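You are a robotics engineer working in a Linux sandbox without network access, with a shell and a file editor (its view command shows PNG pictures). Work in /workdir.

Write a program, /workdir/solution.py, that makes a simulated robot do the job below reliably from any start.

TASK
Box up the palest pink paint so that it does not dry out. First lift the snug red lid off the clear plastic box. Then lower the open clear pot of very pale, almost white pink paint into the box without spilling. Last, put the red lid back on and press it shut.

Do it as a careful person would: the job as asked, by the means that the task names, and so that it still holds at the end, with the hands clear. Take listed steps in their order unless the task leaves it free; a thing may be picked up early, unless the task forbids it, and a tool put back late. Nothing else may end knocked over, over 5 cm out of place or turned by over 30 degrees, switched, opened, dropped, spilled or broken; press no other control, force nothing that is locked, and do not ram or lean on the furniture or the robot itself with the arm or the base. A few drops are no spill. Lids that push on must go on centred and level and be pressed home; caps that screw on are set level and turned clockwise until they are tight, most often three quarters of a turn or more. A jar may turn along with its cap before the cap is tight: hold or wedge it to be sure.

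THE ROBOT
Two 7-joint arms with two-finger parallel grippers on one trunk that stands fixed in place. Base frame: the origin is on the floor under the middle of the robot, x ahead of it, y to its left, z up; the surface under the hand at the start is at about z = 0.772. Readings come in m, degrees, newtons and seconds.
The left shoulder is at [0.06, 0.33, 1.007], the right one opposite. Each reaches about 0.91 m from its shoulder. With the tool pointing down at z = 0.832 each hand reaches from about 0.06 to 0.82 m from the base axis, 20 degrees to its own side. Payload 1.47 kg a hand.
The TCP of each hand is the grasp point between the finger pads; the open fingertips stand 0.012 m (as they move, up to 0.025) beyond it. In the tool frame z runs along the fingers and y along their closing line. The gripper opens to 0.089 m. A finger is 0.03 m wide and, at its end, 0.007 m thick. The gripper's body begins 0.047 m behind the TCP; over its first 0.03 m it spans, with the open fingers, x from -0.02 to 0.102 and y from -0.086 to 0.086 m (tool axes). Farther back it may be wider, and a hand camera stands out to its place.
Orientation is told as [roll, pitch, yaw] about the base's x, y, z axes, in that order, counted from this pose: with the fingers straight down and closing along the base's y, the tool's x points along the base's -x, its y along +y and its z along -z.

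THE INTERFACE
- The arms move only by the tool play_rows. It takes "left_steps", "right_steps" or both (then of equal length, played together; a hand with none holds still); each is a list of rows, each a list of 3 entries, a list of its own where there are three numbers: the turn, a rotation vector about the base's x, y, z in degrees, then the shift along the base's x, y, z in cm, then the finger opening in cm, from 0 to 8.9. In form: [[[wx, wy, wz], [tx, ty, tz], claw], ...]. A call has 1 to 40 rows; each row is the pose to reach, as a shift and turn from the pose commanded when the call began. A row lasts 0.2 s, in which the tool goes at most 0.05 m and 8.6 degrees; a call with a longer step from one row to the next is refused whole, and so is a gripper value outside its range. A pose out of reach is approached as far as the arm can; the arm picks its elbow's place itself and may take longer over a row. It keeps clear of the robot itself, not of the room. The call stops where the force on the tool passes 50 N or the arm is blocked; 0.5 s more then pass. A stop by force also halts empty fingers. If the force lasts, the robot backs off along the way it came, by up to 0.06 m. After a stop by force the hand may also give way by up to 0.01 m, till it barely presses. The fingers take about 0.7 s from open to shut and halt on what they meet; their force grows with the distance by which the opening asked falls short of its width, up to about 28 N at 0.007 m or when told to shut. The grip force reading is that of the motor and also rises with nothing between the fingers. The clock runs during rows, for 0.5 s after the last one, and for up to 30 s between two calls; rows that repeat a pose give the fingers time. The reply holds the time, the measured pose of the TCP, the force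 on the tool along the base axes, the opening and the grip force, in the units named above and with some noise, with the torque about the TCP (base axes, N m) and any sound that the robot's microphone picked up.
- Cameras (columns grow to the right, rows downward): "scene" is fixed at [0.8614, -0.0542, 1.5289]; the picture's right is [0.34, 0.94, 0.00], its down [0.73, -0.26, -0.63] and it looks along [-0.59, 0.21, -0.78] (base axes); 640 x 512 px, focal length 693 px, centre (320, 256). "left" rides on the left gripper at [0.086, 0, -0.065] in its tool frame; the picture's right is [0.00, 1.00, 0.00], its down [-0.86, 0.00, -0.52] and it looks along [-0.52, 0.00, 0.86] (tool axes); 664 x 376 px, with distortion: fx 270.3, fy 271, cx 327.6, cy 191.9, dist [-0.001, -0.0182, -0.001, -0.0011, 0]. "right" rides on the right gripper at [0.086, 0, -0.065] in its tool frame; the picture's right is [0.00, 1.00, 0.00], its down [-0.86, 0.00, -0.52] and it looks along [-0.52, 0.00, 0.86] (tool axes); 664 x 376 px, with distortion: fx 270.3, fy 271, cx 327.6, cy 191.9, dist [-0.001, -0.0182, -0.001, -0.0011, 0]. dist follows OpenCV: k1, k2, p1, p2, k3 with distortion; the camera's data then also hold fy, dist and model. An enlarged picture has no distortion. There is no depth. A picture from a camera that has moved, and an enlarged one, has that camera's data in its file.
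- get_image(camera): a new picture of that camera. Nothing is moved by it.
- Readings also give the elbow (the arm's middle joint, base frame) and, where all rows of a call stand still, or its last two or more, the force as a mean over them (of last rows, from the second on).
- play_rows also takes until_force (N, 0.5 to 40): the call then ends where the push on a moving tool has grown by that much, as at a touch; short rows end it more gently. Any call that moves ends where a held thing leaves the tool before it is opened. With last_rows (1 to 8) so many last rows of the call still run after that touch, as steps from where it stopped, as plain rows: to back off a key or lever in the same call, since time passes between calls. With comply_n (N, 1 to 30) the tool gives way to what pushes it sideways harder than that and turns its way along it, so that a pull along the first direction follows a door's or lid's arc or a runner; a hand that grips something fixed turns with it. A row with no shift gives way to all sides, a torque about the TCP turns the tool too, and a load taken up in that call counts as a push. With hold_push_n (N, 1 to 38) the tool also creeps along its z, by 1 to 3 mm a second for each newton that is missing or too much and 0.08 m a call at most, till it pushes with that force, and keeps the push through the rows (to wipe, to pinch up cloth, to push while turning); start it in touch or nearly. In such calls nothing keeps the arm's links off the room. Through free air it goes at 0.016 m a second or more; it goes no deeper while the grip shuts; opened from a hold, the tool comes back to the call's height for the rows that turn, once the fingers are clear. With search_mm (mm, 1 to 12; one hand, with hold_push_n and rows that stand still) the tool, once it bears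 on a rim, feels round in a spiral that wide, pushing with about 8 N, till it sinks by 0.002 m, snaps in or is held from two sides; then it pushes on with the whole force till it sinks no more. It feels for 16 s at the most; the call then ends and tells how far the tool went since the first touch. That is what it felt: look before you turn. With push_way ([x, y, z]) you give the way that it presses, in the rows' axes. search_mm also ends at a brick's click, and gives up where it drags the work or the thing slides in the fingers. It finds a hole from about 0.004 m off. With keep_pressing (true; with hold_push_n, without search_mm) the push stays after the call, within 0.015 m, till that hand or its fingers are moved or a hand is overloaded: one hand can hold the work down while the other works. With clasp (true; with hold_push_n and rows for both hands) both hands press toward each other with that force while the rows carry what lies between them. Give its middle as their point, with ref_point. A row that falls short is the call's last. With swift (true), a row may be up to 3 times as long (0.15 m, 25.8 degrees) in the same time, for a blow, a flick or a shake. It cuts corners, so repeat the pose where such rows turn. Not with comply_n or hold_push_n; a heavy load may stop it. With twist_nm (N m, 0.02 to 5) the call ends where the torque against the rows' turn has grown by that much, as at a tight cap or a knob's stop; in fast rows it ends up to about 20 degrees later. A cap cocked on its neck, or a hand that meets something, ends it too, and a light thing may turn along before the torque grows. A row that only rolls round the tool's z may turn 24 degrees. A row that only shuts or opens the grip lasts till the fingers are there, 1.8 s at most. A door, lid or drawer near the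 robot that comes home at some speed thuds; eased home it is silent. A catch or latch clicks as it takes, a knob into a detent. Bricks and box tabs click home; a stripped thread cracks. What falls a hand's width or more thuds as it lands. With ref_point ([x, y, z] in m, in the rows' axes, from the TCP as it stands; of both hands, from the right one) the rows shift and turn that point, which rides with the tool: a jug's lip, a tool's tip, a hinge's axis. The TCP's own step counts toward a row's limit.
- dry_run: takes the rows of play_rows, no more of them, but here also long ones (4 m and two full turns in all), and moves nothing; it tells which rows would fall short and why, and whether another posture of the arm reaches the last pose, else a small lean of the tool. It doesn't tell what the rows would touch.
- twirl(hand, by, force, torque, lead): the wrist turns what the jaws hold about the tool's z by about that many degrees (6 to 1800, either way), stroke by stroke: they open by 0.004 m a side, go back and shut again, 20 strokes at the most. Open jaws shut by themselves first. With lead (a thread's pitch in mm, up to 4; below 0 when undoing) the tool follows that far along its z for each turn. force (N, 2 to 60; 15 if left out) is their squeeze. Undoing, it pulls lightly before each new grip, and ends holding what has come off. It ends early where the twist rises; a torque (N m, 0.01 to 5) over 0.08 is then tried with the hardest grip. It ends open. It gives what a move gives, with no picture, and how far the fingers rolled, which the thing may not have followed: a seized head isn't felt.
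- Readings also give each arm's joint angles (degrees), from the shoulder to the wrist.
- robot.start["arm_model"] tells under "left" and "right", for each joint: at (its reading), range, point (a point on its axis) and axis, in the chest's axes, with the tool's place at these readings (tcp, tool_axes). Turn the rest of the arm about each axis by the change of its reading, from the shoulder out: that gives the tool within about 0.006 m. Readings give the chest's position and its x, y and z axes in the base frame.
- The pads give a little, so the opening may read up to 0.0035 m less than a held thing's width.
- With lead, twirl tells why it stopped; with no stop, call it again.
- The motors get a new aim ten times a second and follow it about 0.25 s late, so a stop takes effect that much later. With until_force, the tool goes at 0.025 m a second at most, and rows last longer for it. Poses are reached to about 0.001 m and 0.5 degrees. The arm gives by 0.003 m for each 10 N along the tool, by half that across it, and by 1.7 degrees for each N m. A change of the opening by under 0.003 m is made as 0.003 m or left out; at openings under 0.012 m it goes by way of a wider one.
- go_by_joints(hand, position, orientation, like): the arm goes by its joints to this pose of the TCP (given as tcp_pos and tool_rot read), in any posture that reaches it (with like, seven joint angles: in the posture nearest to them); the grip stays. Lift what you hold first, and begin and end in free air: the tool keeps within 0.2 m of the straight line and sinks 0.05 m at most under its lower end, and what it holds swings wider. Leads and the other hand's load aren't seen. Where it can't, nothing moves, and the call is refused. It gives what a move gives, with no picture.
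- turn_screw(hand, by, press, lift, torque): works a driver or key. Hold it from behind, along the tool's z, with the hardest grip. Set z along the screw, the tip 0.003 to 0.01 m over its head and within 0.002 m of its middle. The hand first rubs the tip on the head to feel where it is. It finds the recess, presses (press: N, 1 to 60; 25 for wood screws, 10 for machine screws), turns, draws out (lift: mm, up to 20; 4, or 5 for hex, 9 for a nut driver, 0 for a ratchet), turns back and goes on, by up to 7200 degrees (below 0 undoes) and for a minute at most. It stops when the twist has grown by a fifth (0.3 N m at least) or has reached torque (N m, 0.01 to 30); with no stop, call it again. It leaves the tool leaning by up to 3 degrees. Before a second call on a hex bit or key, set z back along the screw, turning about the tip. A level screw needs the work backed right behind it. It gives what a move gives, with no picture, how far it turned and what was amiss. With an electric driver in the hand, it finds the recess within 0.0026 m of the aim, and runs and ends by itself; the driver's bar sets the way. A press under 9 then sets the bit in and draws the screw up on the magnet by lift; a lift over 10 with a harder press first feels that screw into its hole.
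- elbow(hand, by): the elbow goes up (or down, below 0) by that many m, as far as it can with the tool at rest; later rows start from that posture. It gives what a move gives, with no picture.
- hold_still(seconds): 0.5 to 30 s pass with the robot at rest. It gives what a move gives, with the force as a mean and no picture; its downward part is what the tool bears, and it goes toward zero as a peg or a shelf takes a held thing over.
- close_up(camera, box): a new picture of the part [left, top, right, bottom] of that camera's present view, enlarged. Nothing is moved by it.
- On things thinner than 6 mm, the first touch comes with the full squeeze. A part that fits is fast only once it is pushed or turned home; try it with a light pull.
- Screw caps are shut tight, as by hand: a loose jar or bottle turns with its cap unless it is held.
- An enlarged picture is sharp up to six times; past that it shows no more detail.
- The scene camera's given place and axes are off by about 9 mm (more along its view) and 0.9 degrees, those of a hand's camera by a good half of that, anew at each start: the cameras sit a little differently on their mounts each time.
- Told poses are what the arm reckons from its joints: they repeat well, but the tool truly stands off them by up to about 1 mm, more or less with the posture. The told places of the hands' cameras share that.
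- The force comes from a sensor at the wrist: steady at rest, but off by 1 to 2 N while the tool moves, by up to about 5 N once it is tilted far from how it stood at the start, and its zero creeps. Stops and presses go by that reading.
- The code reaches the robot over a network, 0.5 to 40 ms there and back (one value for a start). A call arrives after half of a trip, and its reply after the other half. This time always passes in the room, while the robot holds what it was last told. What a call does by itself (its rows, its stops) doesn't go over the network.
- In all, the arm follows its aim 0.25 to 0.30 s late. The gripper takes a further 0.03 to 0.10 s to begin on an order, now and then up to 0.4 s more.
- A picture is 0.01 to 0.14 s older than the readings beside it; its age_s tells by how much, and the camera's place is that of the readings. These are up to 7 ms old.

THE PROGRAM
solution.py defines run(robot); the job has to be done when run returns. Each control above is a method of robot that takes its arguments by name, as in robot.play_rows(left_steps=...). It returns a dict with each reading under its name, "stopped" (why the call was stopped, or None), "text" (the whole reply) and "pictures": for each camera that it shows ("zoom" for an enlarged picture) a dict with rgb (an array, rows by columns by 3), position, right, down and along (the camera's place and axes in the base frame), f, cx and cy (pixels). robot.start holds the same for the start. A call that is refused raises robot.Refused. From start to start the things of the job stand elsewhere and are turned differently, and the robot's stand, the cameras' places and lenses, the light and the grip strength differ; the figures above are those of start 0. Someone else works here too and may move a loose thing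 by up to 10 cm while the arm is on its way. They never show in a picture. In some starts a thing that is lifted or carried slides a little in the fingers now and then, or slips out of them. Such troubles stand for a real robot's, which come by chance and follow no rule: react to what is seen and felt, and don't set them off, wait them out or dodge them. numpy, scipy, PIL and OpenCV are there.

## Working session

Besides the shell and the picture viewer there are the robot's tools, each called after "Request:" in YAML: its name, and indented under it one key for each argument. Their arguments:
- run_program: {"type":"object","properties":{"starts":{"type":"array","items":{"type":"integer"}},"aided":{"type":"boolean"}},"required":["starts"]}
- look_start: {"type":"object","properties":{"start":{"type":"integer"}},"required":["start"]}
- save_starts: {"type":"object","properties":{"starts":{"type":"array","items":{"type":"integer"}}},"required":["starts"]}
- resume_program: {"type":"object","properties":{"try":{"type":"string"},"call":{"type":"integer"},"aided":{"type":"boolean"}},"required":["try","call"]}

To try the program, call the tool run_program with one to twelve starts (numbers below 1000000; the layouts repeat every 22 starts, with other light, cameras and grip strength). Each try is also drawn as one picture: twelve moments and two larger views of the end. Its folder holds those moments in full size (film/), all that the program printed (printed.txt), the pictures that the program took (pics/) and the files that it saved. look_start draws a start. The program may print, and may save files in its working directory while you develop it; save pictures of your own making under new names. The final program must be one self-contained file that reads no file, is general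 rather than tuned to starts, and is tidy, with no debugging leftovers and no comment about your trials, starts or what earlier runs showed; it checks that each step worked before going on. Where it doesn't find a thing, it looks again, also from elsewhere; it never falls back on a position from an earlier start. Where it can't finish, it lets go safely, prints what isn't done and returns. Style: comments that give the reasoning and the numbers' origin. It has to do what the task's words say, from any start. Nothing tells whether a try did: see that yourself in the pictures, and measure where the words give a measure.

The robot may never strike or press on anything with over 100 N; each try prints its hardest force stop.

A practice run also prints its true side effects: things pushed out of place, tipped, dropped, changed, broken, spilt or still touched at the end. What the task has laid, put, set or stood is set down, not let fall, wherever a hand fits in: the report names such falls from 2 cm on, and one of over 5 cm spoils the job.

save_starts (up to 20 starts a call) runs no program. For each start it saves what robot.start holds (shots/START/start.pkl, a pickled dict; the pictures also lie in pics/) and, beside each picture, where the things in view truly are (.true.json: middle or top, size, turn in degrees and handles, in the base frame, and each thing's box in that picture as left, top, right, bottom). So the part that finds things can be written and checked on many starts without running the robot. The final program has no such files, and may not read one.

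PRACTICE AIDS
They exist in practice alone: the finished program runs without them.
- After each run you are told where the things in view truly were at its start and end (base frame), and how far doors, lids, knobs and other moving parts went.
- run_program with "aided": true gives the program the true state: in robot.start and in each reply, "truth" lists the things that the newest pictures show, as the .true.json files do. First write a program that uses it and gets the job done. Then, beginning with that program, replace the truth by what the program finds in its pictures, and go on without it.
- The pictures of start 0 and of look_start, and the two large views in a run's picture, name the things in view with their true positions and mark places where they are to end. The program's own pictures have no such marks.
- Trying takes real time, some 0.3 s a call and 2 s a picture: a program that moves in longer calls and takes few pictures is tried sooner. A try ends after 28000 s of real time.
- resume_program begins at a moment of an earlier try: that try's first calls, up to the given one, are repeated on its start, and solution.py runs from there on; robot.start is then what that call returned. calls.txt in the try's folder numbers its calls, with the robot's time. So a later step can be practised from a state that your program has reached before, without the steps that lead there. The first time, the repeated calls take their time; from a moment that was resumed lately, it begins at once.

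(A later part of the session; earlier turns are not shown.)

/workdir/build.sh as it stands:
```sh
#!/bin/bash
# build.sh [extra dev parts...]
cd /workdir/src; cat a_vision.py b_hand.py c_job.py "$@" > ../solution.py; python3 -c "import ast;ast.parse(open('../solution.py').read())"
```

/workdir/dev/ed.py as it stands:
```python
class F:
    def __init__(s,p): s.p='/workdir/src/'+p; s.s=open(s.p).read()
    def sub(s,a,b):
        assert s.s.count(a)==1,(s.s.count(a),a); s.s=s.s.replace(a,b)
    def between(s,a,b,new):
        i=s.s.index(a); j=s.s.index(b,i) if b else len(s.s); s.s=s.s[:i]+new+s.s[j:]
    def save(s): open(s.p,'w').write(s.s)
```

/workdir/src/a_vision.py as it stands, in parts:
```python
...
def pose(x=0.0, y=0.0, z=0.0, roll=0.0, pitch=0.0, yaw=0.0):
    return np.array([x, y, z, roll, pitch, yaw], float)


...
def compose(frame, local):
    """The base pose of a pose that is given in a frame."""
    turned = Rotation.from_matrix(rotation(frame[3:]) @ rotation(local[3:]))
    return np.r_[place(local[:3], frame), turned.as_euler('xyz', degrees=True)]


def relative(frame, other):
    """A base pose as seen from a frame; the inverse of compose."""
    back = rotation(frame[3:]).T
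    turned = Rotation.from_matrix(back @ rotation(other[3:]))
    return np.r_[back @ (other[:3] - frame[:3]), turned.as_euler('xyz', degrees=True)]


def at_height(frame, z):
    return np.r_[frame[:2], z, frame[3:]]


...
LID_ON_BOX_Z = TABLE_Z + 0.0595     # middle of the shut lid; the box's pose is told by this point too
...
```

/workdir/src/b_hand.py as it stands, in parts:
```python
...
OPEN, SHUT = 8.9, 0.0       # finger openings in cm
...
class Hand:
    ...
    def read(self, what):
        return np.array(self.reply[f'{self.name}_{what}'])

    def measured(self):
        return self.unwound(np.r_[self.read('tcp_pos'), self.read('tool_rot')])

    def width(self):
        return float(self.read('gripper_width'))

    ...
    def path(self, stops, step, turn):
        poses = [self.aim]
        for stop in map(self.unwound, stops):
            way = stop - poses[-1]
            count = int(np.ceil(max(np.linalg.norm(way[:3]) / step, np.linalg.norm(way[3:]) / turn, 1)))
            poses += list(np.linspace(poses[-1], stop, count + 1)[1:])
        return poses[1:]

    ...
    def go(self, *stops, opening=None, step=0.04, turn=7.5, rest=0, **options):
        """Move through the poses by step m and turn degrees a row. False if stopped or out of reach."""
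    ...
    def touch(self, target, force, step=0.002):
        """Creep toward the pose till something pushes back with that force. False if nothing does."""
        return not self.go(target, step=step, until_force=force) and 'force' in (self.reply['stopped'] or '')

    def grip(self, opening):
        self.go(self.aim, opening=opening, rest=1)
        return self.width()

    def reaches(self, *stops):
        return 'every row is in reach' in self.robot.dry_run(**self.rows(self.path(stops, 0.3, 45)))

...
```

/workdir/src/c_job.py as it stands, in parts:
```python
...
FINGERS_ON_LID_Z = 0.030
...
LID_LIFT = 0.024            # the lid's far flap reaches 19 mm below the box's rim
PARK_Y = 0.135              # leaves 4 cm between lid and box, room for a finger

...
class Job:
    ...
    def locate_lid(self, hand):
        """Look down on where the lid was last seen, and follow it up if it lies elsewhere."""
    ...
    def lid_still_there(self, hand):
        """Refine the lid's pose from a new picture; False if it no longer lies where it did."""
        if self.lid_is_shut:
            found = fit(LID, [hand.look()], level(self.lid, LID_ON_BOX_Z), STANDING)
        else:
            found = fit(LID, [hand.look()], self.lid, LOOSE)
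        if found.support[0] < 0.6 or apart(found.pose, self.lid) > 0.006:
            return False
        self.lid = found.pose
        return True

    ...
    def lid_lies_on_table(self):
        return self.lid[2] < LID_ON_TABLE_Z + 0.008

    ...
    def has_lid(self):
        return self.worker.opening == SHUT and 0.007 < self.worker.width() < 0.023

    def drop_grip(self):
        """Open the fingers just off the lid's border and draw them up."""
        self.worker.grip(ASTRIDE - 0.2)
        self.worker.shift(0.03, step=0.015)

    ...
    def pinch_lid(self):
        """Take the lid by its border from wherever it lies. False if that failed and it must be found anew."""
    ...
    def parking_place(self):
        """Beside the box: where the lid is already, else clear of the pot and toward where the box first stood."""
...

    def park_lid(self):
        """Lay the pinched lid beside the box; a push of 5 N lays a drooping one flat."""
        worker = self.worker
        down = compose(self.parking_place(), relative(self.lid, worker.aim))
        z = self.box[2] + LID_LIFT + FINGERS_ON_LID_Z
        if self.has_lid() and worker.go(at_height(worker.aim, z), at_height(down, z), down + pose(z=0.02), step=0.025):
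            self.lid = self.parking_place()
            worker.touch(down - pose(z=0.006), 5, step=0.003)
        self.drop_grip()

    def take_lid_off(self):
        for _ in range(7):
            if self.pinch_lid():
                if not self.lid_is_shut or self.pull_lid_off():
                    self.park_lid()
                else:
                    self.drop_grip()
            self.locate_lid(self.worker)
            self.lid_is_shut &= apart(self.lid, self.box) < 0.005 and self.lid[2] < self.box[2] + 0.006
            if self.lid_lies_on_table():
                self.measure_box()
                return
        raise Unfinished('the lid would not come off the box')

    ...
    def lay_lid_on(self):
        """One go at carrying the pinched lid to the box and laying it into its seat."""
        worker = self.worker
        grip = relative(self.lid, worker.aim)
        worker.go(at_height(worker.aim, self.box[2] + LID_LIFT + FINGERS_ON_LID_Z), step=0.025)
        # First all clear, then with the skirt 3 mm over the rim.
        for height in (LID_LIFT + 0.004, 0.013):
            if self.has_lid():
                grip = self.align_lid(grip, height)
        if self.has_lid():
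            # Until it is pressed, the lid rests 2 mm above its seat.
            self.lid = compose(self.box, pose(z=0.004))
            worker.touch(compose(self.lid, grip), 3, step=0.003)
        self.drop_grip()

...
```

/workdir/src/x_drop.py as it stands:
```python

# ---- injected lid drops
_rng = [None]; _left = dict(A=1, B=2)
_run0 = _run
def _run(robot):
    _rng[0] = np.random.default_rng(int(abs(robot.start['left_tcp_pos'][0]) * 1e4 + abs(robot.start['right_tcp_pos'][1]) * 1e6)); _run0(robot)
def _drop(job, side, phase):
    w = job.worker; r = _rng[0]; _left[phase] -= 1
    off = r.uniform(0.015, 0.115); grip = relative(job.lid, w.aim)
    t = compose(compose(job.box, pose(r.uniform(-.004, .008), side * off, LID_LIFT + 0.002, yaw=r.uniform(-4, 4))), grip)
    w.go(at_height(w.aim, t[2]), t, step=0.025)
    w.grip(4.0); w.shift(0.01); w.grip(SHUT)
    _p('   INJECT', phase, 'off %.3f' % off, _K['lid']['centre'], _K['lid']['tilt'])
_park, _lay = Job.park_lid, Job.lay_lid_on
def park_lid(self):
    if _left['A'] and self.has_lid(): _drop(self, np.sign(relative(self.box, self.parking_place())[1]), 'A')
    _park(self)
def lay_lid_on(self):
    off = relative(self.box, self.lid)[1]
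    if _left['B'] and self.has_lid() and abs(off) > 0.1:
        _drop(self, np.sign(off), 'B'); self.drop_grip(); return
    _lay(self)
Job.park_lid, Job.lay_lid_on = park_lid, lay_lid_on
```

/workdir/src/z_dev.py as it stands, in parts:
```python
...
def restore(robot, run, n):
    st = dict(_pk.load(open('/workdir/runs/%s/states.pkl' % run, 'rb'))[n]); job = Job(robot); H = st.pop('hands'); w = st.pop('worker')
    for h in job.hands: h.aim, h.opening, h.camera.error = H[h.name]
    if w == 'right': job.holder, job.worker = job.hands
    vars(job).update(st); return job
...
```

Request:
resume_program:
  try: "026_start50"
  call: 133
  aided: true

```text
start 50: the program ran to its end; ended at 167 s after 10 calls; force stops 0; side effects: lid box is still touched; lid box/cap is still touched; picture: runs/029_start50/film.png
truly, at the start (base frame, m): odds box middle [0.48, -0.05, 0.802], turned 0.0 degrees; pot of pale pink paint middle [0.558, 0.06, 0.799], turned 139.0 degrees; lid middle [0.48, -0.05, 0.831], turned 0.0 degrees
truly, at the end (base frame, m): odds box middle [0.481, -0.049, 0.802], turned -1.0 degrees; pot of pale pink paint middle [0.493, -0.05, 0.803], turned 139.0 degrees; lid middle [0.483, -0.131, 0.819], turned 1.0 degrees; pot of violet paint middle [0.727, -0.095, 0.799], turned -143.0 degrees; pot of violet paint middle [0.721, 0.069, 0.799], turned -139.0 degrees; pot of violet paint middle [0.781, 0.012, 0.855], turned -121.0 degrees; pot lid middle [0.781, 0.011, 0.822], turned -125.0 degrees; pot of violet paint middle [0.781, 0.011, 0.799], turned -125.0 degrees; pot of purple paint middle [0.803, -0.091, 0.799], turned -141.0 degrees; rinse jar middle [0.71, -0.345, 0.822], turned -90.0 degrees; pot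 of violet paint middle [0.798, 0.086, 0.799], turned -137.0 degrees; pot lid middle [0.862, 0.019, 0.822], turned -112.0 degrees; pot of violet paint middle [0.862, 0.019, 0.799], turned -112.0 degrees; pot of pink paint middle [0.871, -0.227, 0.855], turned -134.0 degrees; pot lid middle [0.87, -0.227, 0.822], turned 28.0 degrees; pot of purple paint middle [0.885, -0.151, 0.799], turned -140.0 degrees
        TRUE odd [0.481, -0.049, 0.802] yaw -1.0 tilt 0
        TRUE pot [0.493, -0.05, 0.803] yaw 138.0 tilt 0
        TRUE lid [0.483, -0.125, 0.811] yaw 1.0 tilt 43
  1 159.3 - l [482.2 -93.8 861.0 0.1 -0.1 -179.0] F [0.1, 0.6, 0.0] w 0.0279    
  2 160.3 - l [482.2 -93.9 861.0 0.1 -0.1 -179.0] F [0.0, 0.7, 0.1] w 0.0249    
  3 161.2 - l [482.2 -93.9 861.0 0.1 -0.1 -179.0] F [0.0, 0.6, 0.0] w 0.0209    
  4 162.3 - l [482.4 -94.2 861.6 0.2 0.0 -179.1] F [-0.3, -0.1, -0.5] w 0.0216    
  5 163.7 - l [483.1 -94.9 863.8 0.3 0.2 -179.0] F [0.8, -0.7, 2.9] w 0.0165    
        TRUE lid [0.483, -0.13, 0.817] yaw 1.0 tilt 32
  6 164.6 - l [483.0 -94.8 863.8 0.3 0.2 -179.0] F [0.3, -0.4, 3.3] w 0.0165    
  7 165.6 - l [483.2 -94.9 864.3 0.3 0.1 -179.0] F [0.0, 0.5, 4.0] w 0.0161    
        TRUE lid [0.483, -0.131, 0.819] yaw 1.0 tilt 30
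  8 166.5 - l [483.2 -95.2 864.3 0.3 0.0 -179.0] F [-0.2, 0.7, 4.9] w 0.0156    
t 166.5
```

```bash
cd /workdir && echo "026_start58 155" > dev/exp.txt
```

```text
(no output)
```

Request:
resume_program:
  try: "026_start58"
  call: 155
  aided: true

```text
start 58: the program ran to its end; ended at 192 s after 8 calls; force stops 0; side effects: lid box is still touched; lid box/cap is still touched; picture: runs/030_start58/film.png
truly, at the start (base frame, m): odds box middle [0.53, 0.05, 0.802], turned 0.0 degrees; pot of pale pink paint middle [0.635, -0.057, 0.799], turned 77.0 degrees; lid middle [0.53, 0.05, 0.831], turned 0.0 degrees; rinse jar middle [0.76, -0.245, 0.822], turned -90.0 degrees; pot of violet paint middle [0.771, 0.169, 0.799], turned -139.0 degrees; finished canvas middle [0.57, 0.48, 0.756], turned -99.0 degrees
truly, at the end (base frame, m): odds box middle [0.53, 0.017, 0.802], turned 0.0 degrees; lid middle [0.53, 0.018, 0.833], turned 0.0 degrees; pot of violet paint middle [0.777, 0.005, 0.799], turned -143.0 degrees; rinse jar middle [0.76, -0.245, 0.822], turned -90.0 degrees; pot of violet paint middle [0.771, 0.169, 0.799], turned -139.0 degrees; pot of purple paint middle [0.853, 0.008, 0.799], turned -141.0 degrees; pot of violet paint middle [0.831, 0.112, 0.855], turned -121.0 degrees; pot lid middle [0.831, 0.111, 0.822], turned -125.0 degrees; pot of violet paint middle [0.858, -0.083, 0.799], turned 28.0 degrees; pot of violet paint middle [0.831, 0.111, 0.799], turned -125.0 degrees; pot of violet paint middle [0.848, 0.186, 0.799], turned -137.0 degrees; pot of pink paint middle [0.921, -0.127, 0.855], turned -134.0 degrees; pot lid middle [0.92, -0.127, 0.822], turned 28.0 degrees; pot of pink paint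 middle [0.92, -0.127, 0.799], turned 28.0 degrees; pot of violet paint middle [0.912, 0.119, 0.855], turned -122.0 degrees; pot of purple paint middle [0.935, -0.051, 0.799], turned -140.0 degrees
        TRUE odd [0.53, 0.017, 0.802] yaw 0.0 tilt 0
        TRUE pot [0.544, 0.018, 0.803] yaw 76.0 tilt 0
        TRUE lid [0.529, 0.016, 0.837] yaw 1.0 tilt 7
  1 186.4 - r [529.4 -30.9 863.3 -6.2 2.8 -179.2] F [0.1, -0.1, 0.0] w 0.0221    
  2 187.3 - r [529.4 -30.9 863.3 -6.2 2.8 -179.2] F [0.0, 0.0, 0.0] w 0.0179    
  3 188.3 - r [529.4 -30.9 863.3 -6.2 2.8 -179.2] F [0.1, -0.1, 0.1] w 0.0151    
  4 189.3 - r [529.4 -30.9 863.5 -6.2 2.8 -179.2] F [0.1, -0.2, 0.8] w 0.0112    
        TRUE lid [0.53, 0.015, 0.838] yaw 0.0 tilt 9
  5 190.7 - r [530.2 -30.7 865.4 -6.3 2.9 -179.2] F [-0.1, -0.5, 3.5] w 0.0073    
        TRUE lid [0.53, 0.018, 0.833] yaw 0.0 tilt 0
  6 191.9 - r [530.4 -31.7 865.9 -6.4 2.9 -179.2] F [0.0, -1.3, 3.7] w 0.0    
t 191.9
```

```bash
cd /workdir && python3 - <<'EOF'
import sys; sys.path.insert(0,'dev')
from ed import F
f=F('b_hand.py')
f.sub('''    def reaches(self''','''    def pinch(self):
        """Shut by 3.5 mm at a time, so that a slanting edge between the fingers is not wedged aside with a jolt."""
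        for opening in np.arange(self.opening - 0.35, 0.9, -0.35):
            self.grip(float(opening))
        return self.grip(SHUT)

    def reaches(self''')
f.save()
f=F('c_job.py')
f.sub('''            return False
        worker.grip(SHUT)
        if not self.has_lid():''','''            return False
        worker.pinch()
        if not self.has_lid():''')
f.sub('''worker.go(at_height(worker.aim, z), at_height(down, z), down + pose(z=0.02), step=0.025):''','''worker.go(at_height(worker.aim, z), at_height(down, z), step=0.025):''')
f.sub('''worker.touch(down - pose(z=0.006), 5, step=0.003)
        self.drop_grip()''','''worker.touch(down - pose(z=0.006), 5, step=0.004)
        self.drop_grip()''')
f.save()
EOF
grep -n "pinch_lid . .* w 0.0\(1[4-9]\|2[01]\)" runs/026_start*/trace.txt | cut -c1-170
```

```text
runs/026_start48/trace.txt:108: 94 117.9 pinch_lid l [585.5 -13.6 862.9 0.4 -0.2 -176.6] F [0.5, 0.6, 2.7] w 0.0205    
runs/026_start48/trace.txt:140:125 146.3 pinch_lid l [582.9 -19.3 861.0 0.4 0.0 -179.4] F [-0.9, 2.0, 4.6] w 0.0205    
runs/026_start50/trace.txt:67: 58  75.8 pinch_lid l [483.7 -101.9 862.1 -0.2 0.1 -179.9] F [-0.5, 1.9, 5.7] w 0.0161    
runs/026_start50/trace.txt:119:104 129.8 pinch_lid l [486.5 -86.6 864.0 0.1 0.1 -176.2] F [0.1, 0.3, 0.3] w 0.0205    
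runs/026_start50/trace.txt:151:134 159.4 pinch_lid l [482.8 -95.8 866.2 0.4 0.2 -179.0] F [-0.9, 0.4, 6.1] w 0.0143 STOP stopped in row 2 (left hand): the force on th   
runs/026_start57/trace.txt:127:112 136.4 pinch_lid l [535.7 -43.6 862.6 0.2 0.4 -176.6] F [0.0, -0.2, 1.2] w 0.0205    
runs/026_start58/trace.txt:67: 58  78.6 pinch_lid r [546.0 95.5 863.2 -0.1 0.2 173.8] F [-0.4, 0.4, 4.2] w 0.0151    
runs/026_start58/trace.txt:117:104 135.6 pinch_lid r [533.4 95.3 865.6 0.0 0.5 179.4] F [0.0, 0.9, 4.6] w 0.0143    
runs/026_start60/trace.txt:112: 95 122.9 pinch_lid l [544.2 -66.6 861.6 0.0 0.0 -174.3] F [-1.1, 0.9, 3.8] w 0.0168    
runs/026_start60/trace.txt:166:143 169.2 pinch_lid l [528.8 55.9 915.3 10.5 2.4 179.6] F [0.3, 0.3, 0.4] w 0.0219    
runs/026_start60/trace.txt:201:170 199.4 pinch_lid l [522.2 188.4 815.3 0.6 3.4 -179.0] F [-0.3, 0.0, 0.9] w 0.0219 STOP stopped in row 8 (left hand): the force on th   
runs/026_start64/trace.txt:69: 58  81.2 pinch_lid r [585.2 91.8 863.6 -0.4 0.0 176.7] F [0.3, 0.5, 2.0] w 0.0204    
runs/026_start64/trace.txt:157:137 168.6 pinch_lid r [593.2 96.2 862.1 0.1 0.1 174.0] F [-0.9, 1.0, 5.3] w 0.016    
runs/026_start66/trace.txt:66: 58  73.6 pinch_lid l [486.4 13.5 864.0 0.3 0.1 -175.6] F [0.0, -0.8, 2.1] w 0.0204    
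runs/026_start66/trace.txt:156:135 161.3 pinch_lid l [484.4 12.1 863.7 0.3 0.0 -176.0] F [0.2, -1.3, 0.9] w 0.0204    
runs/026_start67/trace.txt:67: 58  76.2 pinch_lid r [537.1 -1.3 861.4 0.1 0.2 176.7] F [-2.4, -1.7, 6.3] w 0.016    
runs/026_start67/trace.txt:118:104 133.1 pinch_lid r [535.2 -13.5 867.0 0.0 -0.1 176.5] F [0.8, 1.3, 2.2] w 0.014    
runs/026_start67/trace.txt:131:115 143.4 pinch_lid r [533.8 -4.8 864.9 0.1 0.2 178.6] F [-0.4, 0.5, 5.2] w 0.0144    
```

```bash
cd /workdir && sed -n 62,76p runs/026_start66/trace.txt | cut -c1-170; cat > src/x_exp.py <<'EOF'

def _run(robot):
    run_, n = open('/workdir/dev/exp.txt').read().split()[:2]
    job = restore(robot, run_, int(n)); w = job.worker
    w.opening = round(100 * w.width(), 1); w.aim = w.measured()
    for k in range(3):
        job.locate_lid(w)
        if job.lid_lies_on_table(): break
        if job.pinch_lid(): job.park_lid()
    print('\n'.join(l[:150] for l in _OUT if 'fit' not in l))
EOF
sed -n 50,62p runs/026_start66/trace.txt | cut -c1-170
```

```text
 54  70.0 pinch_lid l [485.9 13.9 913.4 0.0 0.0 -175.6] F [0.2, -0.1, 0.2] w 0.032    
      fit lid_still_there 17 LID [488.7 -17.1 811.5 45.0 0.3 4.3] vs guess [0.3 -0.3 -0.4 -0.6 0.2 -0.2] [0.91] 
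 56  71.0 pinch_lid l [485.5 13.5 871.5 0.0 0.0 -175.6] F [0.2, -0.4, 0.1] w 0.032    
 57  72.5 pinch_lid l [486.1 13.9 862.6 0.0 0.0 -175.7] F [0.0, -0.2, -0.1] w 0.032    
 58  73.6 pinch_lid l [486.4 13.5 864.0 0.3 0.1 -175.6] F [0.0, -0.8, 2.1] w 0.0204    
 59  75.5 park_lid l [478.1 -43.3 835.0 0.1 3.2 179.6] F [0.2, -0.5, -0.5] w 0.0124    
        TRUE lid [0.479, -0.083, 0.795] yaw 0.0 tilt 15
 60  77.9 park_lid l [478.8 -42.5 815.3 0.3 3.3 179.6] F [-0.2, -0.1, 0.5] w 0.012 STOP stopped in row 9 (left hand): the force on th   
        TRUE lid [0.479, -0.085, 0.786] yaw 0.0 tilt 3
 61  79.0 drop_grip l [478.7 -42.7 815.6 -0.1 3.3 179.6] F [-0.4, -0.3, 0.8] w 0.022    
        TRUE lid [0.478, -0.088, 0.785] yaw -2.0 tilt 3
 62  80.1 drop_grip l [477.9 -43.0 845.6 -0.1 3.3 179.6] F [0.1, -0.1, -0.3] w 0.022    
 63  81.6 locate_lid l [455.4 -85.7 980.1 -0.3 14.9 -180.0] F [0.1, -0.3, -0.1] w 0.022    
      find_lid locate_lid 18 ('[478.4 -89.9 785.9 0.4 -4.2 -1.7]', 1.0, '[0.2 0.1 0.5 1.2 0.6 0.2]')
      fit measure_box 19 RIM [481.0 49.0 831.9 -0.2 0.0 -0.2] vs guess [-0.1 0.1 -0.2 -0.1 0.1 0.1] [0.98] 
        TRUE lid [0.486, -0.002, 0.859] yaw -1.0 tilt 0
 44  61.5 park_lid l [457.7 40.5 888.8 -0.1 0.0 179.0] F [0.1, 0.1, -0.2] w 0.04    
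        TRUE lid [0.488, -0.015, 0.813] yaw 5.0 tilt 46
 45  62.2 park_lid l [457.2 40.9 899.2 -0.1 0.1 179.0] F [0.1, 0.0, -0.2] w 0.04    
 46  63.3 park_lid l [457.4 40.6 899.4 -0.1 0.1 179.0] F [0.0, 0.0, -0.1] w 0.0    
   INJECT A off 0.052 [0.488, -0.015, 0.813] 46
 47  64.6 drop_grip l [457.4 40.6 899.3 -0.1 0.1 179.0] F [0.1, 0.0, -0.1] w 0.022    
 48  65.8 drop_grip l [457.9 40.7 929.4 -0.1 0.1 179.0] F [0.2, -0.1, -0.2] w 0.022    
 49  67.0 locate_lid l [455.4 51.1 1023.7 0.0 14.8 179.9] F [0.0, 0.0, -0.1] w 0.022    
      find_lid locate_lid 15 ('[488.7 -18.0 812.1 45.5 0.3 4.1]', 0.99, '[0.2 0.2 0.6 0.2 0.6 0.2]')
 51  68.5 locate_lid l [462.7 -18.0 981.0 0.0 14.7 179.8] F [0.2, 0.0, -0.2] w 0.022    
      find_lid locate_lid 16 ('[488.4 -17.2 812.0 45.6 0.1 4.3]', 0.94, '[0.2 0.1 0.5 0.3 0.5 0.1]')
 54  70.0 pinch_lid l [485.9 13.9 913.4 0.0 0.0 -175.6] F [0.2, -0.1, 0.2] w 0.032    
```

```bash
cd /workdir && sed -n 106,114p runs/026_start48/trace.txt | cut -c1-170;  echo "026_start48 86" > dev/exp.txt; sed -n 94,106p runs/026_start48/trace.txt | cut -c1-130; ./build.sh z_dev.py x_exp.py
```

```text
 92 115.2 pinch_lid l [585.0 -13.4 870.2 0.0 -0.3 -176.6] F [0.3, 0.6, 0.3] w 0.032    
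 93 116.8 pinch_lid l [585.3 -13.5 861.5 0.1 -0.3 -176.6] F [0.2, 0.5, 0.2] w 0.032    
 94 117.9 pinch_lid l [585.5 -13.6 862.9 0.4 -0.2 -176.6] F [0.5, 0.6, 2.7] w 0.0205    
 95 119.8 park_lid l [577.4 -63.8 833.5 0.0 2.9 179.8] F [0.2, 0.4, 0.1] w 0.0 STOP stopped in row 6 (left hand): the held thing    
        TRUE lid [0.583, -0.116, 0.785] yaw 11.0 tilt 3
 96 121.0 drop_grip l [577.7 -63.9 833.3 0.0 3.0 179.9] F [0.3, 0.7, 0.4] w 0.0221    
 97 122.1 drop_grip l [577.6 -63.2 863.7 0.1 3.0 179.8] F [-0.1, 0.7, 0.0] w 0.0221    
 98 123.7 locate_lid l [562.3 -55.6 1000.1 -0.1 14.9 -179.7] F [0.1, 1.0, -0.2] w 0.0221    
      find_lid locate_lid 29 ('[583.6 -115.7 784.9 0.9 -3.8 10.7]', 1.0, '[0.2 0.2 0.6 1.3 0.6 0.2]')
 80 106.2 lay_lid_on l [577.3 20.4 896.3 0.5 -0.2 -177.4] F [0.3, 0.6, -0.1] w 0.0    
   INJECT B off 0.051 [0.583, -0.041, 0.814] 48
 81 107.3 drop_grip l [577.3 20.4 896.3 0.5 -0.2 -177.4] F [0.3, 0.8, -0.1] w 0.0221    
        TRUE lid [0.586, -0.043, 0.812] yaw 4.0 tilt 44
 82 108.5 drop_grip l [577.2 20.3 926.3 0.5 -0.2 -177.4] F [0.2, 0.7, -0.3] w 0.0221    
      fit lid_lies_in_seat 25 LID [591.0 35.9 840.6 -16.9 7.5 -0.2] vs guess [11.2 8.3 8.5 -16.5 7.5 -0.1] [0.09 0.26] 
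 85 110.7 locate_lid l [556.0 -107.4 979.7 -0.1 15.0 179.8] F [0.0, 0.5, 0.5] w 0.0221    
      find_lid locate_lid 26 ('[586.6 -43.2 810.6 45.5 0.1 3.6]', 0.97, '[0.2 0.2 0.4 0.4 0.5 0.2]')
 87 112.6 locate_lid l [562.4 -43.1 979.9 -0.1 15.0 179.8] F [0.1, 0.9, -0.1] w 0.0221    
      find_lid locate_lid 27 ('[586.6 -43.7 810.8 44.9 0.2 3.6]', 0.94, '[0.2 0.1 0.5 0.3 0.5 0.1]')
 90 114.2 pinch_lid l [585.5 -12.3 911.9 0.5 0.0 -176.6] F [0.0, 0.9, 0.6] w 0.032    
      fit lid_still_there 28 LID [586.5 -44.0 810.3 44.4 0.6 3.4] vs guess [-0.1 -0.5 -0.1 -0.6 0.1 -0.4] [0.9] 
 92 115.2 pinch_lid l [585.0 -13.4 870.2 0.0 -0.3 -176.6] F [0.3, 0.6, 0.3] w 0.032    
```

Request:
resume_program:
  try: "026_start48"
  call: 86
  aided: true

```text
start 48: the program ran to its end; ended at 131 s after 22 calls; force stops 0; side effects: lid box is still touched; picture: runs/031_start48/film.png
truly, at the start (base frame, m): odds box middle [0.58, 0.0, 0.802], turned 0.0 degrees; pot of pale pink paint middle [0.67, 0.111, 0.799], turned 0.0 degrees; lid middle [0.58, 0.0, 0.831], turned 0.0 degrees
truly, at the end (base frame, m): odds box middle [0.58, 0.027, 0.802], turned 0.0 degrees; pot of pale pink paint middle [0.592, 0.027, 0.803], turned 0.0 degrees; lid middle [0.585, -0.076, 0.785], turned -2.0 degrees; pot of violet paint middle [0.827, -0.045, 0.799], turned -143.0 degrees; pot of violet paint middle [0.821, 0.119, 0.799], turned -139.0 degrees; pot of violet paint middle [0.881, 0.061, 0.799], turned -125.0 degrees; pot lid middle [0.881, 0.061, 0.822], turned -125.0 degrees; pot of violet paint middle [0.881, 0.062, 0.855], turned -121.0 degrees; rinse jar middle [0.81, -0.295, 0.822], turned -90.0 degrees; pot of purple paint middle [0.903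, -0.042, 0.799], turned -141.0 degrees; pot of violet paint middle [0.898, 0.136, 0.799], turned -137.0 degrees; pot of violet paint middle [0.908, -0.133, 0.799], turned 28.0 degrees; finished canvas middle [0.62, 0.43, 0.756], turned -99.0 degrees; pot of pink paint middle [0.97, -0.177, 0.855], turned -134.0 degrees; pot of violet paint middle [0.962, 0.069, 0.799], turned -112.0 degrees; pot lid middle [0.97, -0.177, 0.822], turned 28.0 degrees
        TRUE odd [0.58, 0.027, 0.802] yaw 0.0 tilt 0
        TRUE pot [0.592, 0.027, 0.803] yaw 0.0 tilt 0
        TRUE lid [0.586, -0.044, 0.812] yaw 4.0 tilt 44
  1 112.4 locate_lid l [561.3 -44.6 979.0 0.1 14.8 179.9] F [0.2, 1.2, -0.1] w 0.0221    
      find_lid locate_lid 0 ('[586.4 -43.4 810.8 44.9 0.2 3.6]', 0.94, '[0.2 0.1 0.5 0.3 0.5 0.1]')
  4 114.1 pinch_lid l [584.5 -13.9 911.0 0.3 -0.3 -176.2] F [0.1, 0.7, 0.2] w 0.032    
  6 115.1 pinch_lid l [584.1 -14.8 870.0 0.2 -0.3 -176.8] F [0.2, 0.5, 0.3] w 0.032    
  7 116.6 pinch_lid l [584.4 -15.2 860.9 0.2 -0.3 -176.8] F [0.1, 0.6, 0.2] w 0.032    
  8 117.6 pinch_lid l [584.3 -15.2 860.9 0.2 -0.3 -176.8] F [0.1, 0.7, 0.2] w 0.0282    
  9 118.5 pinch_lid l [584.3 -15.2 860.9 0.2 -0.3 -176.8] F [0.0, 0.5, 0.2] w 0.025    
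 10 119.4 pinch_lid l [584.3 -15.2 860.9 0.2 -0.3 -176.8] F [0.2, 0.7, 0.1] w 0.0221    
 11 120.8 pinch_lid l [584.4 -15.2 861.8 0.3 -0.1 -176.8] F [0.4, 1.0, 2.3] w 0.0205    
 12 121.7 pinch_lid l [584.4 -15.1 861.7 0.3 -0.1 -176.8] F [0.4, 1.3, 2.9] w 0.0205    
 13 122.7 pinch_lid l [584.4 -15.1 861.4 0.5 -0.1 -176.8] F [0.8, 0.8, 1.7] w 0.0205    
 14 123.6 pinch_lid l [584.4 -15.2 861.4 0.5 -0.1 -176.8] F [0.1, 0.8, 2.9] w 0.0198    
 15 125.1 park_lid l [577.5 -65.9 883.6 0.1 3.2 -179.8] F [-0.1, 0.8, -0.7] w 0.0198    
        TRUE lid [0.58, -0.096, 0.834] yaw 0.0 tilt 44
 16 126.9 park_lid l [576.9 -66.6 864.7 0.2 3.1 -179.9] F [0.1, 0.4, 0.6] w 0.0198 STOP stopped in row 7 (left hand): the force on th   
        TRUE lid [0.58, -0.097, 0.815] yaw 0.0 tilt 44
 17 127.9 drop_grip l [577.8 -65.9 864.5 0.2 3.1 -179.9] F [0.1, 0.4, 0.0] w 0.0221    
        TRUE lid [0.585, -0.076, 0.785] yaw -2.0 tilt 3
 18 129.0 drop_grip l [577.0 -66.3 894.9 0.2 3.0 -179.9] F [0.2, 0.5, 0.1] w 0.0221    
 19 130.3 locate_lid l [555.4 -106.3 980.1 0.0 15.2 -180.0] F [-0.3, 0.8, -0.3] w 0.0221    
      find_lid locate_lid 2 ('[584.9 -75.9 785.5 1.1 -3.8 -2.0]', 1.0, '[0.2 0.1 0.6 1.1 0.6 0.2]')
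 21 131.5 locate_lid l [561.1 -74.9 979.1 0.0 15.2 -180.0] F [-0.1, 0.8, 0.0] w 0.0221    
      find_lid locate_lid 3 ('[585.2 -75.3 785.4 0.7 -3.8 -1.8]', 1.0, '[0.2 0.1 0.5 1.2 0.6 0.2]')
t 131.5
```

```bash
cd /workdir && python3 - <<'EOF'
import sys; sys.path.insert(0,'dev')
from ed import F
f=F('c_job.py')
f.between('    def park_lid(self):','    def take_lid_off','''    def park_lid(self):
        """Lay the pinched lid beside the box."""
        worker = self.worker
        grip = relative(self.lid, worker.aim)
        down = compose(self.parking_place(), grip)
        # If the border seems too wide, it is held askew and the lid's free side, 92 mm away, droops.
        # That side lands first and would jam if pushed, so the hand comes down in an arc that drags it a little.
        out = -np.sign(grip[1]) * 0.11 if worker.width() > 0.0135 else 0
        way = [down + pose(y=out * (1 - np.cos(angle)), z=0.092 * np.sin(angle))
               for angle in np.radians([50, 40, 30, 20, 10, -4])]
        if self.has_lid() and worker.go(at_height(worker.aim, CARRY_Z), at_height(way[0], CARRY_Z), step=0.025):
            self.lid = self.parking_place()
            worker.go(*way[1:], step=0.005, until_force=5)
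        self.drop_grip()

''')
f.sub("worker.go(at_height(worker.aim, self.box[2] + LID_LIFT + FINGERS_ON_LID_Z), step=0.025)","worker.go(at_height(worker.aim, CARRY_Z), step=0.025)")
f.sub("PARK_Y = 0.135 ","CARRY_Z = LID_ON_BOX_Z + LID_LIFT + FINGERS_ON_LID_Z\nPARK_Y = 0.135 ")
f.save()
EOF
./build.sh z_dev.py x_exp.py
```

```text
(no output)
```

Request:
resume_program:
  try: "026_start48"
  call: 86
  aided: true

```text
start 48: the program ran to its end; ended at 131 s after 20 calls; force stops 0; side effects: lid box is still touched; picture: runs/032_start48/film.png
truly, at the start (base frame, m): odds box middle [0.58, 0.0, 0.802], turned 0.0 degrees; pot of pale pink paint middle [0.67, 0.111, 0.799], turned 0.0 degrees; lid middle [0.58, 0.0, 0.831], turned 0.0 degrees
truly, at the end (base frame, m): odds box middle [0.58, 0.027, 0.802], turned 0.0 degrees; pot of pale pink paint middle [0.592, 0.027, 0.803], turned 0.0 degrees; lid middle [0.585, -0.085, 0.785], turned 3.0 degrees; pot of violet paint middle [0.827, -0.045, 0.799], turned -143.0 degrees; pot of violet paint middle [0.821, 0.119, 0.799], turned -139.0 degrees; rinse jar middle [0.81, -0.295, 0.822], turned -90.0 degrees; pot of violet paint middle [0.881, 0.061, 0.799], turned -125.0 degrees; pot lid middle [0.881, 0.061, 0.822], turned -125.0 degrees; pot of violet paint middle [0.881, 0.062, 0.855], turned -121.0 degrees; pot of purple paint middle [0.903, -0.042, 0.799], turned -141.0 degrees; pot of violet paint middle [0.898, 0.136, 0.799], turned -137.0 degrees; pot of violet paint middle [0.908, -0.133, 0.799], turned 28.0 degrees; finished canvas middle [0.62, 0.43, 0.756], turned -99.0 degrees; pot of pink paint middle [0.97, -0.177, 0.855], turned -134.0 degrees; pot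 of violet paint middle [0.962, 0.069, 0.799], turned -112.0 degrees; pot lid middle [0.97, -0.177, 0.822], turned 28.0 degrees
        TRUE odd [0.58, 0.027, 0.802] yaw 0.0 tilt 0
        TRUE pot [0.592, 0.027, 0.803] yaw 0.0 tilt 0
        TRUE lid [0.586, -0.044, 0.812] yaw 4.0 tilt 44
  1 112.4 locate_lid l [561.4 -44.8 979.5 0.1 14.8 179.9] F [0.2, 0.9, 0.1] w 0.0221    
      find_lid locate_lid 0 ('[586.6 -43.2 810.7 44.9 0.3 3.6]', 0.94, '[0.2 0.1 0.5 0.3 0.5 0.1]')
  4 114.0 pinch_lid l [584.3 -13.9 911.4 0.2 -0.1 -176.1] F [-0.1, 0.5, 0.3] w 0.032    
  6 115.1 pinch_lid l [584.5 -14.5 869.0 0.2 0.0 -176.7] F [0.4, 0.7, 0.0] w 0.032    
  7 116.6 pinch_lid l [584.2 -14.5 860.6 0.2 0.0 -176.7] F [0.0, 0.4, 0.4] w 0.032    
  8 117.5 pinch_lid l [584.2 -14.5 860.7 0.2 0.0 -176.7] F [0.1, 0.4, 0.3] w 0.0282    
  9 118.5 pinch_lid l [584.3 -14.5 860.7 0.2 0.0 -176.7] F [0.2, 0.3, 0.4] w 0.025    
 10 119.4 pinch_lid l [584.3 -14.5 860.7 0.2 0.0 -176.7] F [0.1, 0.3, 0.5] w 0.0221    
 11 120.4 pinch_lid l [584.6 -14.7 861.6 0.6 0.0 -176.7] F [-0.1, 1.4, 2.9] w 0.0205    
 12 121.3 pinch_lid l [584.6 -14.9 861.6 0.6 0.1 -176.7] F [-0.2, 1.5, 3.2] w 0.0205    
 13 122.2 pinch_lid l [584.7 -15.1 861.8 0.4 0.0 -176.7] F [-0.4, 1.1, 2.8] w 0.0205    
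 14 123.2 pinch_lid l [584.7 -15.1 861.7 0.4 0.0 -176.7] F [-0.1, 0.9, 2.4] w 0.0205    
 15 125.5 park_lid l [577.3 -104.8 885.0 0.3 3.3 -179.9] F [0.0, 0.6, -0.1] w 0.0205    
        TRUE lid [0.58, -0.135, 0.835] yaw 0.0 tilt 45
 16 128.0 park_lid l [577.3 -81.3 863.7 0.5 3.1 -179.8] F [0.1, 0.2, -0.8] w 0.0198 STOP stopped in row 10 (left hand): the force on t   
        TRUE lid [0.579, -0.113, 0.814] yaw 0.0 tilt 43
 17 129.0 drop_grip l [577.2 -81.5 863.9 0.3 3.4 -179.8] F [0.0, 1.0, 0.0] w 0.0221    
        TRUE lid [0.585, -0.085, 0.785] yaw 3.0 tilt 3
 18 130.1 drop_grip l [577.4 -81.6 894.1 0.4 3.4 -179.8] F [0.3, 0.6, 0.0] w 0.0221    
 19 131.4 locate_lid l [555.0 -108.0 979.8 -0.3 15.2 179.8] F [0.3, 0.7, 0.1] w 0.0221    
      find_lid locate_lid 2 ('[585.0 -84.2 785.5 1.1 -3.8 3.0]', 1.0, '[0.2 0.1 0.5 1.2 0.7 0.2]')
t 131.4
```

```bash
cd /workdir && sed -i 's/worker.go(\*way\[1:\], step=0.005, until_force=5)/worker.go(*way[1:], step=0.005, until_force=12 if out else 5)/' src/c_job.py && ./build.sh z_dev.py x_exp.py
```

```text
(no output)
```

Request:
resume_program:
  try: "026_start48"
  call: 86
  aided: true

```text
start 48: the program ran to its end; ended at 132 s after 22 calls; force stops 0; side effects: lid box is still touched; picture: runs/033_start48/film.png
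truly, at the start (base frame, m): odds box middle [0.58, 0.0, 0.802], turned 0.0 degrees; pot of pale pink paint middle [0.67, 0.111, 0.799], turned 0.0 degrees; lid middle [0.58, 0.0, 0.831], turned 0.0 degrees
truly, at the end (base frame, m): odds box middle [0.58, 0.027, 0.802], turned 0.0 degrees; pot of pale pink paint middle [0.592, 0.027, 0.803], turned 0.0 degrees; lid middle [0.587, -0.138, 0.785], turned -15.0 degrees; pot of violet paint middle [0.827, -0.045, 0.799], turned -143.0 degrees; pot of violet paint middle [0.821, 0.119, 0.799], turned -139.0 degrees; rinse jar middle [0.81, -0.295, 0.822], turned -90.0 degrees; pot of violet paint middle [0.881, 0.061, 0.799], turned -125.0 degrees; pot lid middle [0.881, 0.061, 0.822], turned -125.0 degrees; pot of violet paint middle [0.881, 0.062, 0.855], turned -121.0 degrees; pot of purple paint middle [0.903, -0.042, 0.799], turned -141.0 degrees; pot of violet paint middle [0.898, 0.136, 0.799], turned -137.0 degrees; pot of violet paint middle [0.908, -0.133, 0.799], turned 28.0 degrees; finished canvas middle [0.62, 0.43, 0.756], turned -99.0 degrees; pot of pink paint middle [0.97, -0.177, 0.855], turned -134.0 degrees; pot lid middle [0.97, -0.177, 0.822], turned 28.0 degrees; pot of violet paint middle [0.962, 0.069, 0.799], turned -112.0 degrees
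        TRUE odd [0.58, 0.027, 0.802] yaw 0.0 tilt 0
        TRUE pot [0.592, 0.027, 0.803] yaw 0.0 tilt 0
        TRUE lid [0.586, -0.044, 0.812] yaw 4.0 tilt 44
  1 112.4 locate_lid l [561.4 -44.8 979.5 0.1 14.8 179.9] F [0.2, 0.9, 0.1] w 0.0221    
      find_lid locate_lid 0 ('[586.6 -43.2 810.7 44.9 0.3 3.6]', 0.94, '[0.2 0.1 0.5 0.3 0.5 0.1]')
  4 114.2 pinch_lid l [583.7 -14.3 911.4 0.1 0.1 -176.7] F [0.0, 0.7, 0.4] w 0.032    
  6 115.2 pinch_lid l [584.6 -15.0 870.8 0.2 0.2 -176.7] F [0.0, 0.9, 1.0] w 0.032    
  7 116.7 pinch_lid l [584.1 -14.7 860.8 0.1 0.1 -176.7] F [-0.1, 0.5, 0.3] w 0.032    
  8 117.7 pinch_lid l [584.1 -14.7 860.8 0.1 0.1 -176.7] F [0.0, 0.7, 0.3] w 0.0282    
  9 118.6 pinch_lid l [584.1 -14.7 860.8 0.1 0.1 -176.7] F [0.0, 0.6, 0.4] w 0.025    
 10 119.6 pinch_lid l [584.1 -14.7 860.8 0.1 0.1 -176.7] F [0.2, 0.6, 0.3] w 0.0221    
 11 120.5 pinch_lid l [584.5 -14.8 861.5 0.4 0.2 -176.7] F [0.1, 1.1, 2.0] w 0.0205    
 12 121.4 pinch_lid l [584.4 -15.1 861.4 0.5 0.2 -176.7] F [0.5, 0.5, 1.6] w 0.0205    
 13 122.4 pinch_lid l [584.5 -15.3 861.6 0.3 0.2 -176.7] F [-0.4, 1.0, 2.8] w 0.0205    
 14 123.3 pinch_lid l [584.5 -15.3 861.6 0.3 0.2 -176.7] F [-0.3, 0.9, 2.6] w 0.0205    
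 15 124.8 park_lid l [577.7 -104.5 884.7 0.3 3.2 -179.9] F [0.3, 1.3, -0.9] w 0.0205    
        TRUE lid [0.58, -0.135, 0.835] yaw 0.0 tilt 44
 16 127.6 park_lid l [577.1 -73.8 846.4 0.2 3.1 -179.8] F [-0.2, 0.9, 0.2] w 0.0 STOP stopped in row 12 (left hand): the held thing   
        TRUE lid [0.587, -0.138, 0.785] yaw -15.0 tilt 3
 17 128.8 drop_grip l [577.1 -73.8 846.6 0.2 3.1 -179.8] F [-0.1, 0.8, -0.2] w 0.0221    
 18 129.9 drop_grip l [577.1 -73.3 876.5 0.2 3.1 -179.8] F [0.2, 0.8, 0.0] w 0.0221    
 19 131.3 locate_lid l [555.9 -106.3 979.2 -0.3 14.8 -179.8] F [0.4, 0.8, -0.4] w 0.0221    
      find_lid locate_lid 2 ('[587.0 -137.1 784.8 -0.4 -3.7 -15.2]', 1.0, '[0.3 0.1 0.5 1.1 0.7 0.2]')
 21 132.3 locate_lid l [562.9 -136.2 980.4 -0.2 14.9 -179.8] F [0.0, 0.7, 0.6] w 0.0221    
      find_lid locate_lid 3 ('[587.2 -137.4 785.3 0.2 -4.0 -15.2]', 1.0, '[0.2 0.1 0.5 1.2 0.6 0.2]')
t 132.3
```

```bash
cd /workdir && python3 - <<'EOF'
import sys; sys.path.insert(0,'dev')
from ed import F
f=F('c_job.py')
f.between('    def park_lid(self):','    def take_lid_off','''    def park_lid(self):
        """Lay the pinched lid beside the box; a push of 5 N lays a slightly drooping one flat."""
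        worker = self.worker
        grip = relative(self.lid, worker.aim)
        down = compose(self.parking_place(), grip)
        if worker.width() > 0.018:
            # Held across the diagonal, it lands on its low edge and lies down 3 cm toward the fingers.
            down[1] -= 0.03 * np.sign(grip[1])
        if self.has_lid() and worker.go(at_height(worker.aim, CARRY_Z), at_height(down, CARRY_Z), step=0.025):
            self.lid = self.parking_place()
            worker.touch(down - pose(z=0.006), 5, step=0.004)
        self.drop_grip()

''')
f.save()
EOF
./build.sh z_dev.py x_drop.py
```

```text
(no output)
```

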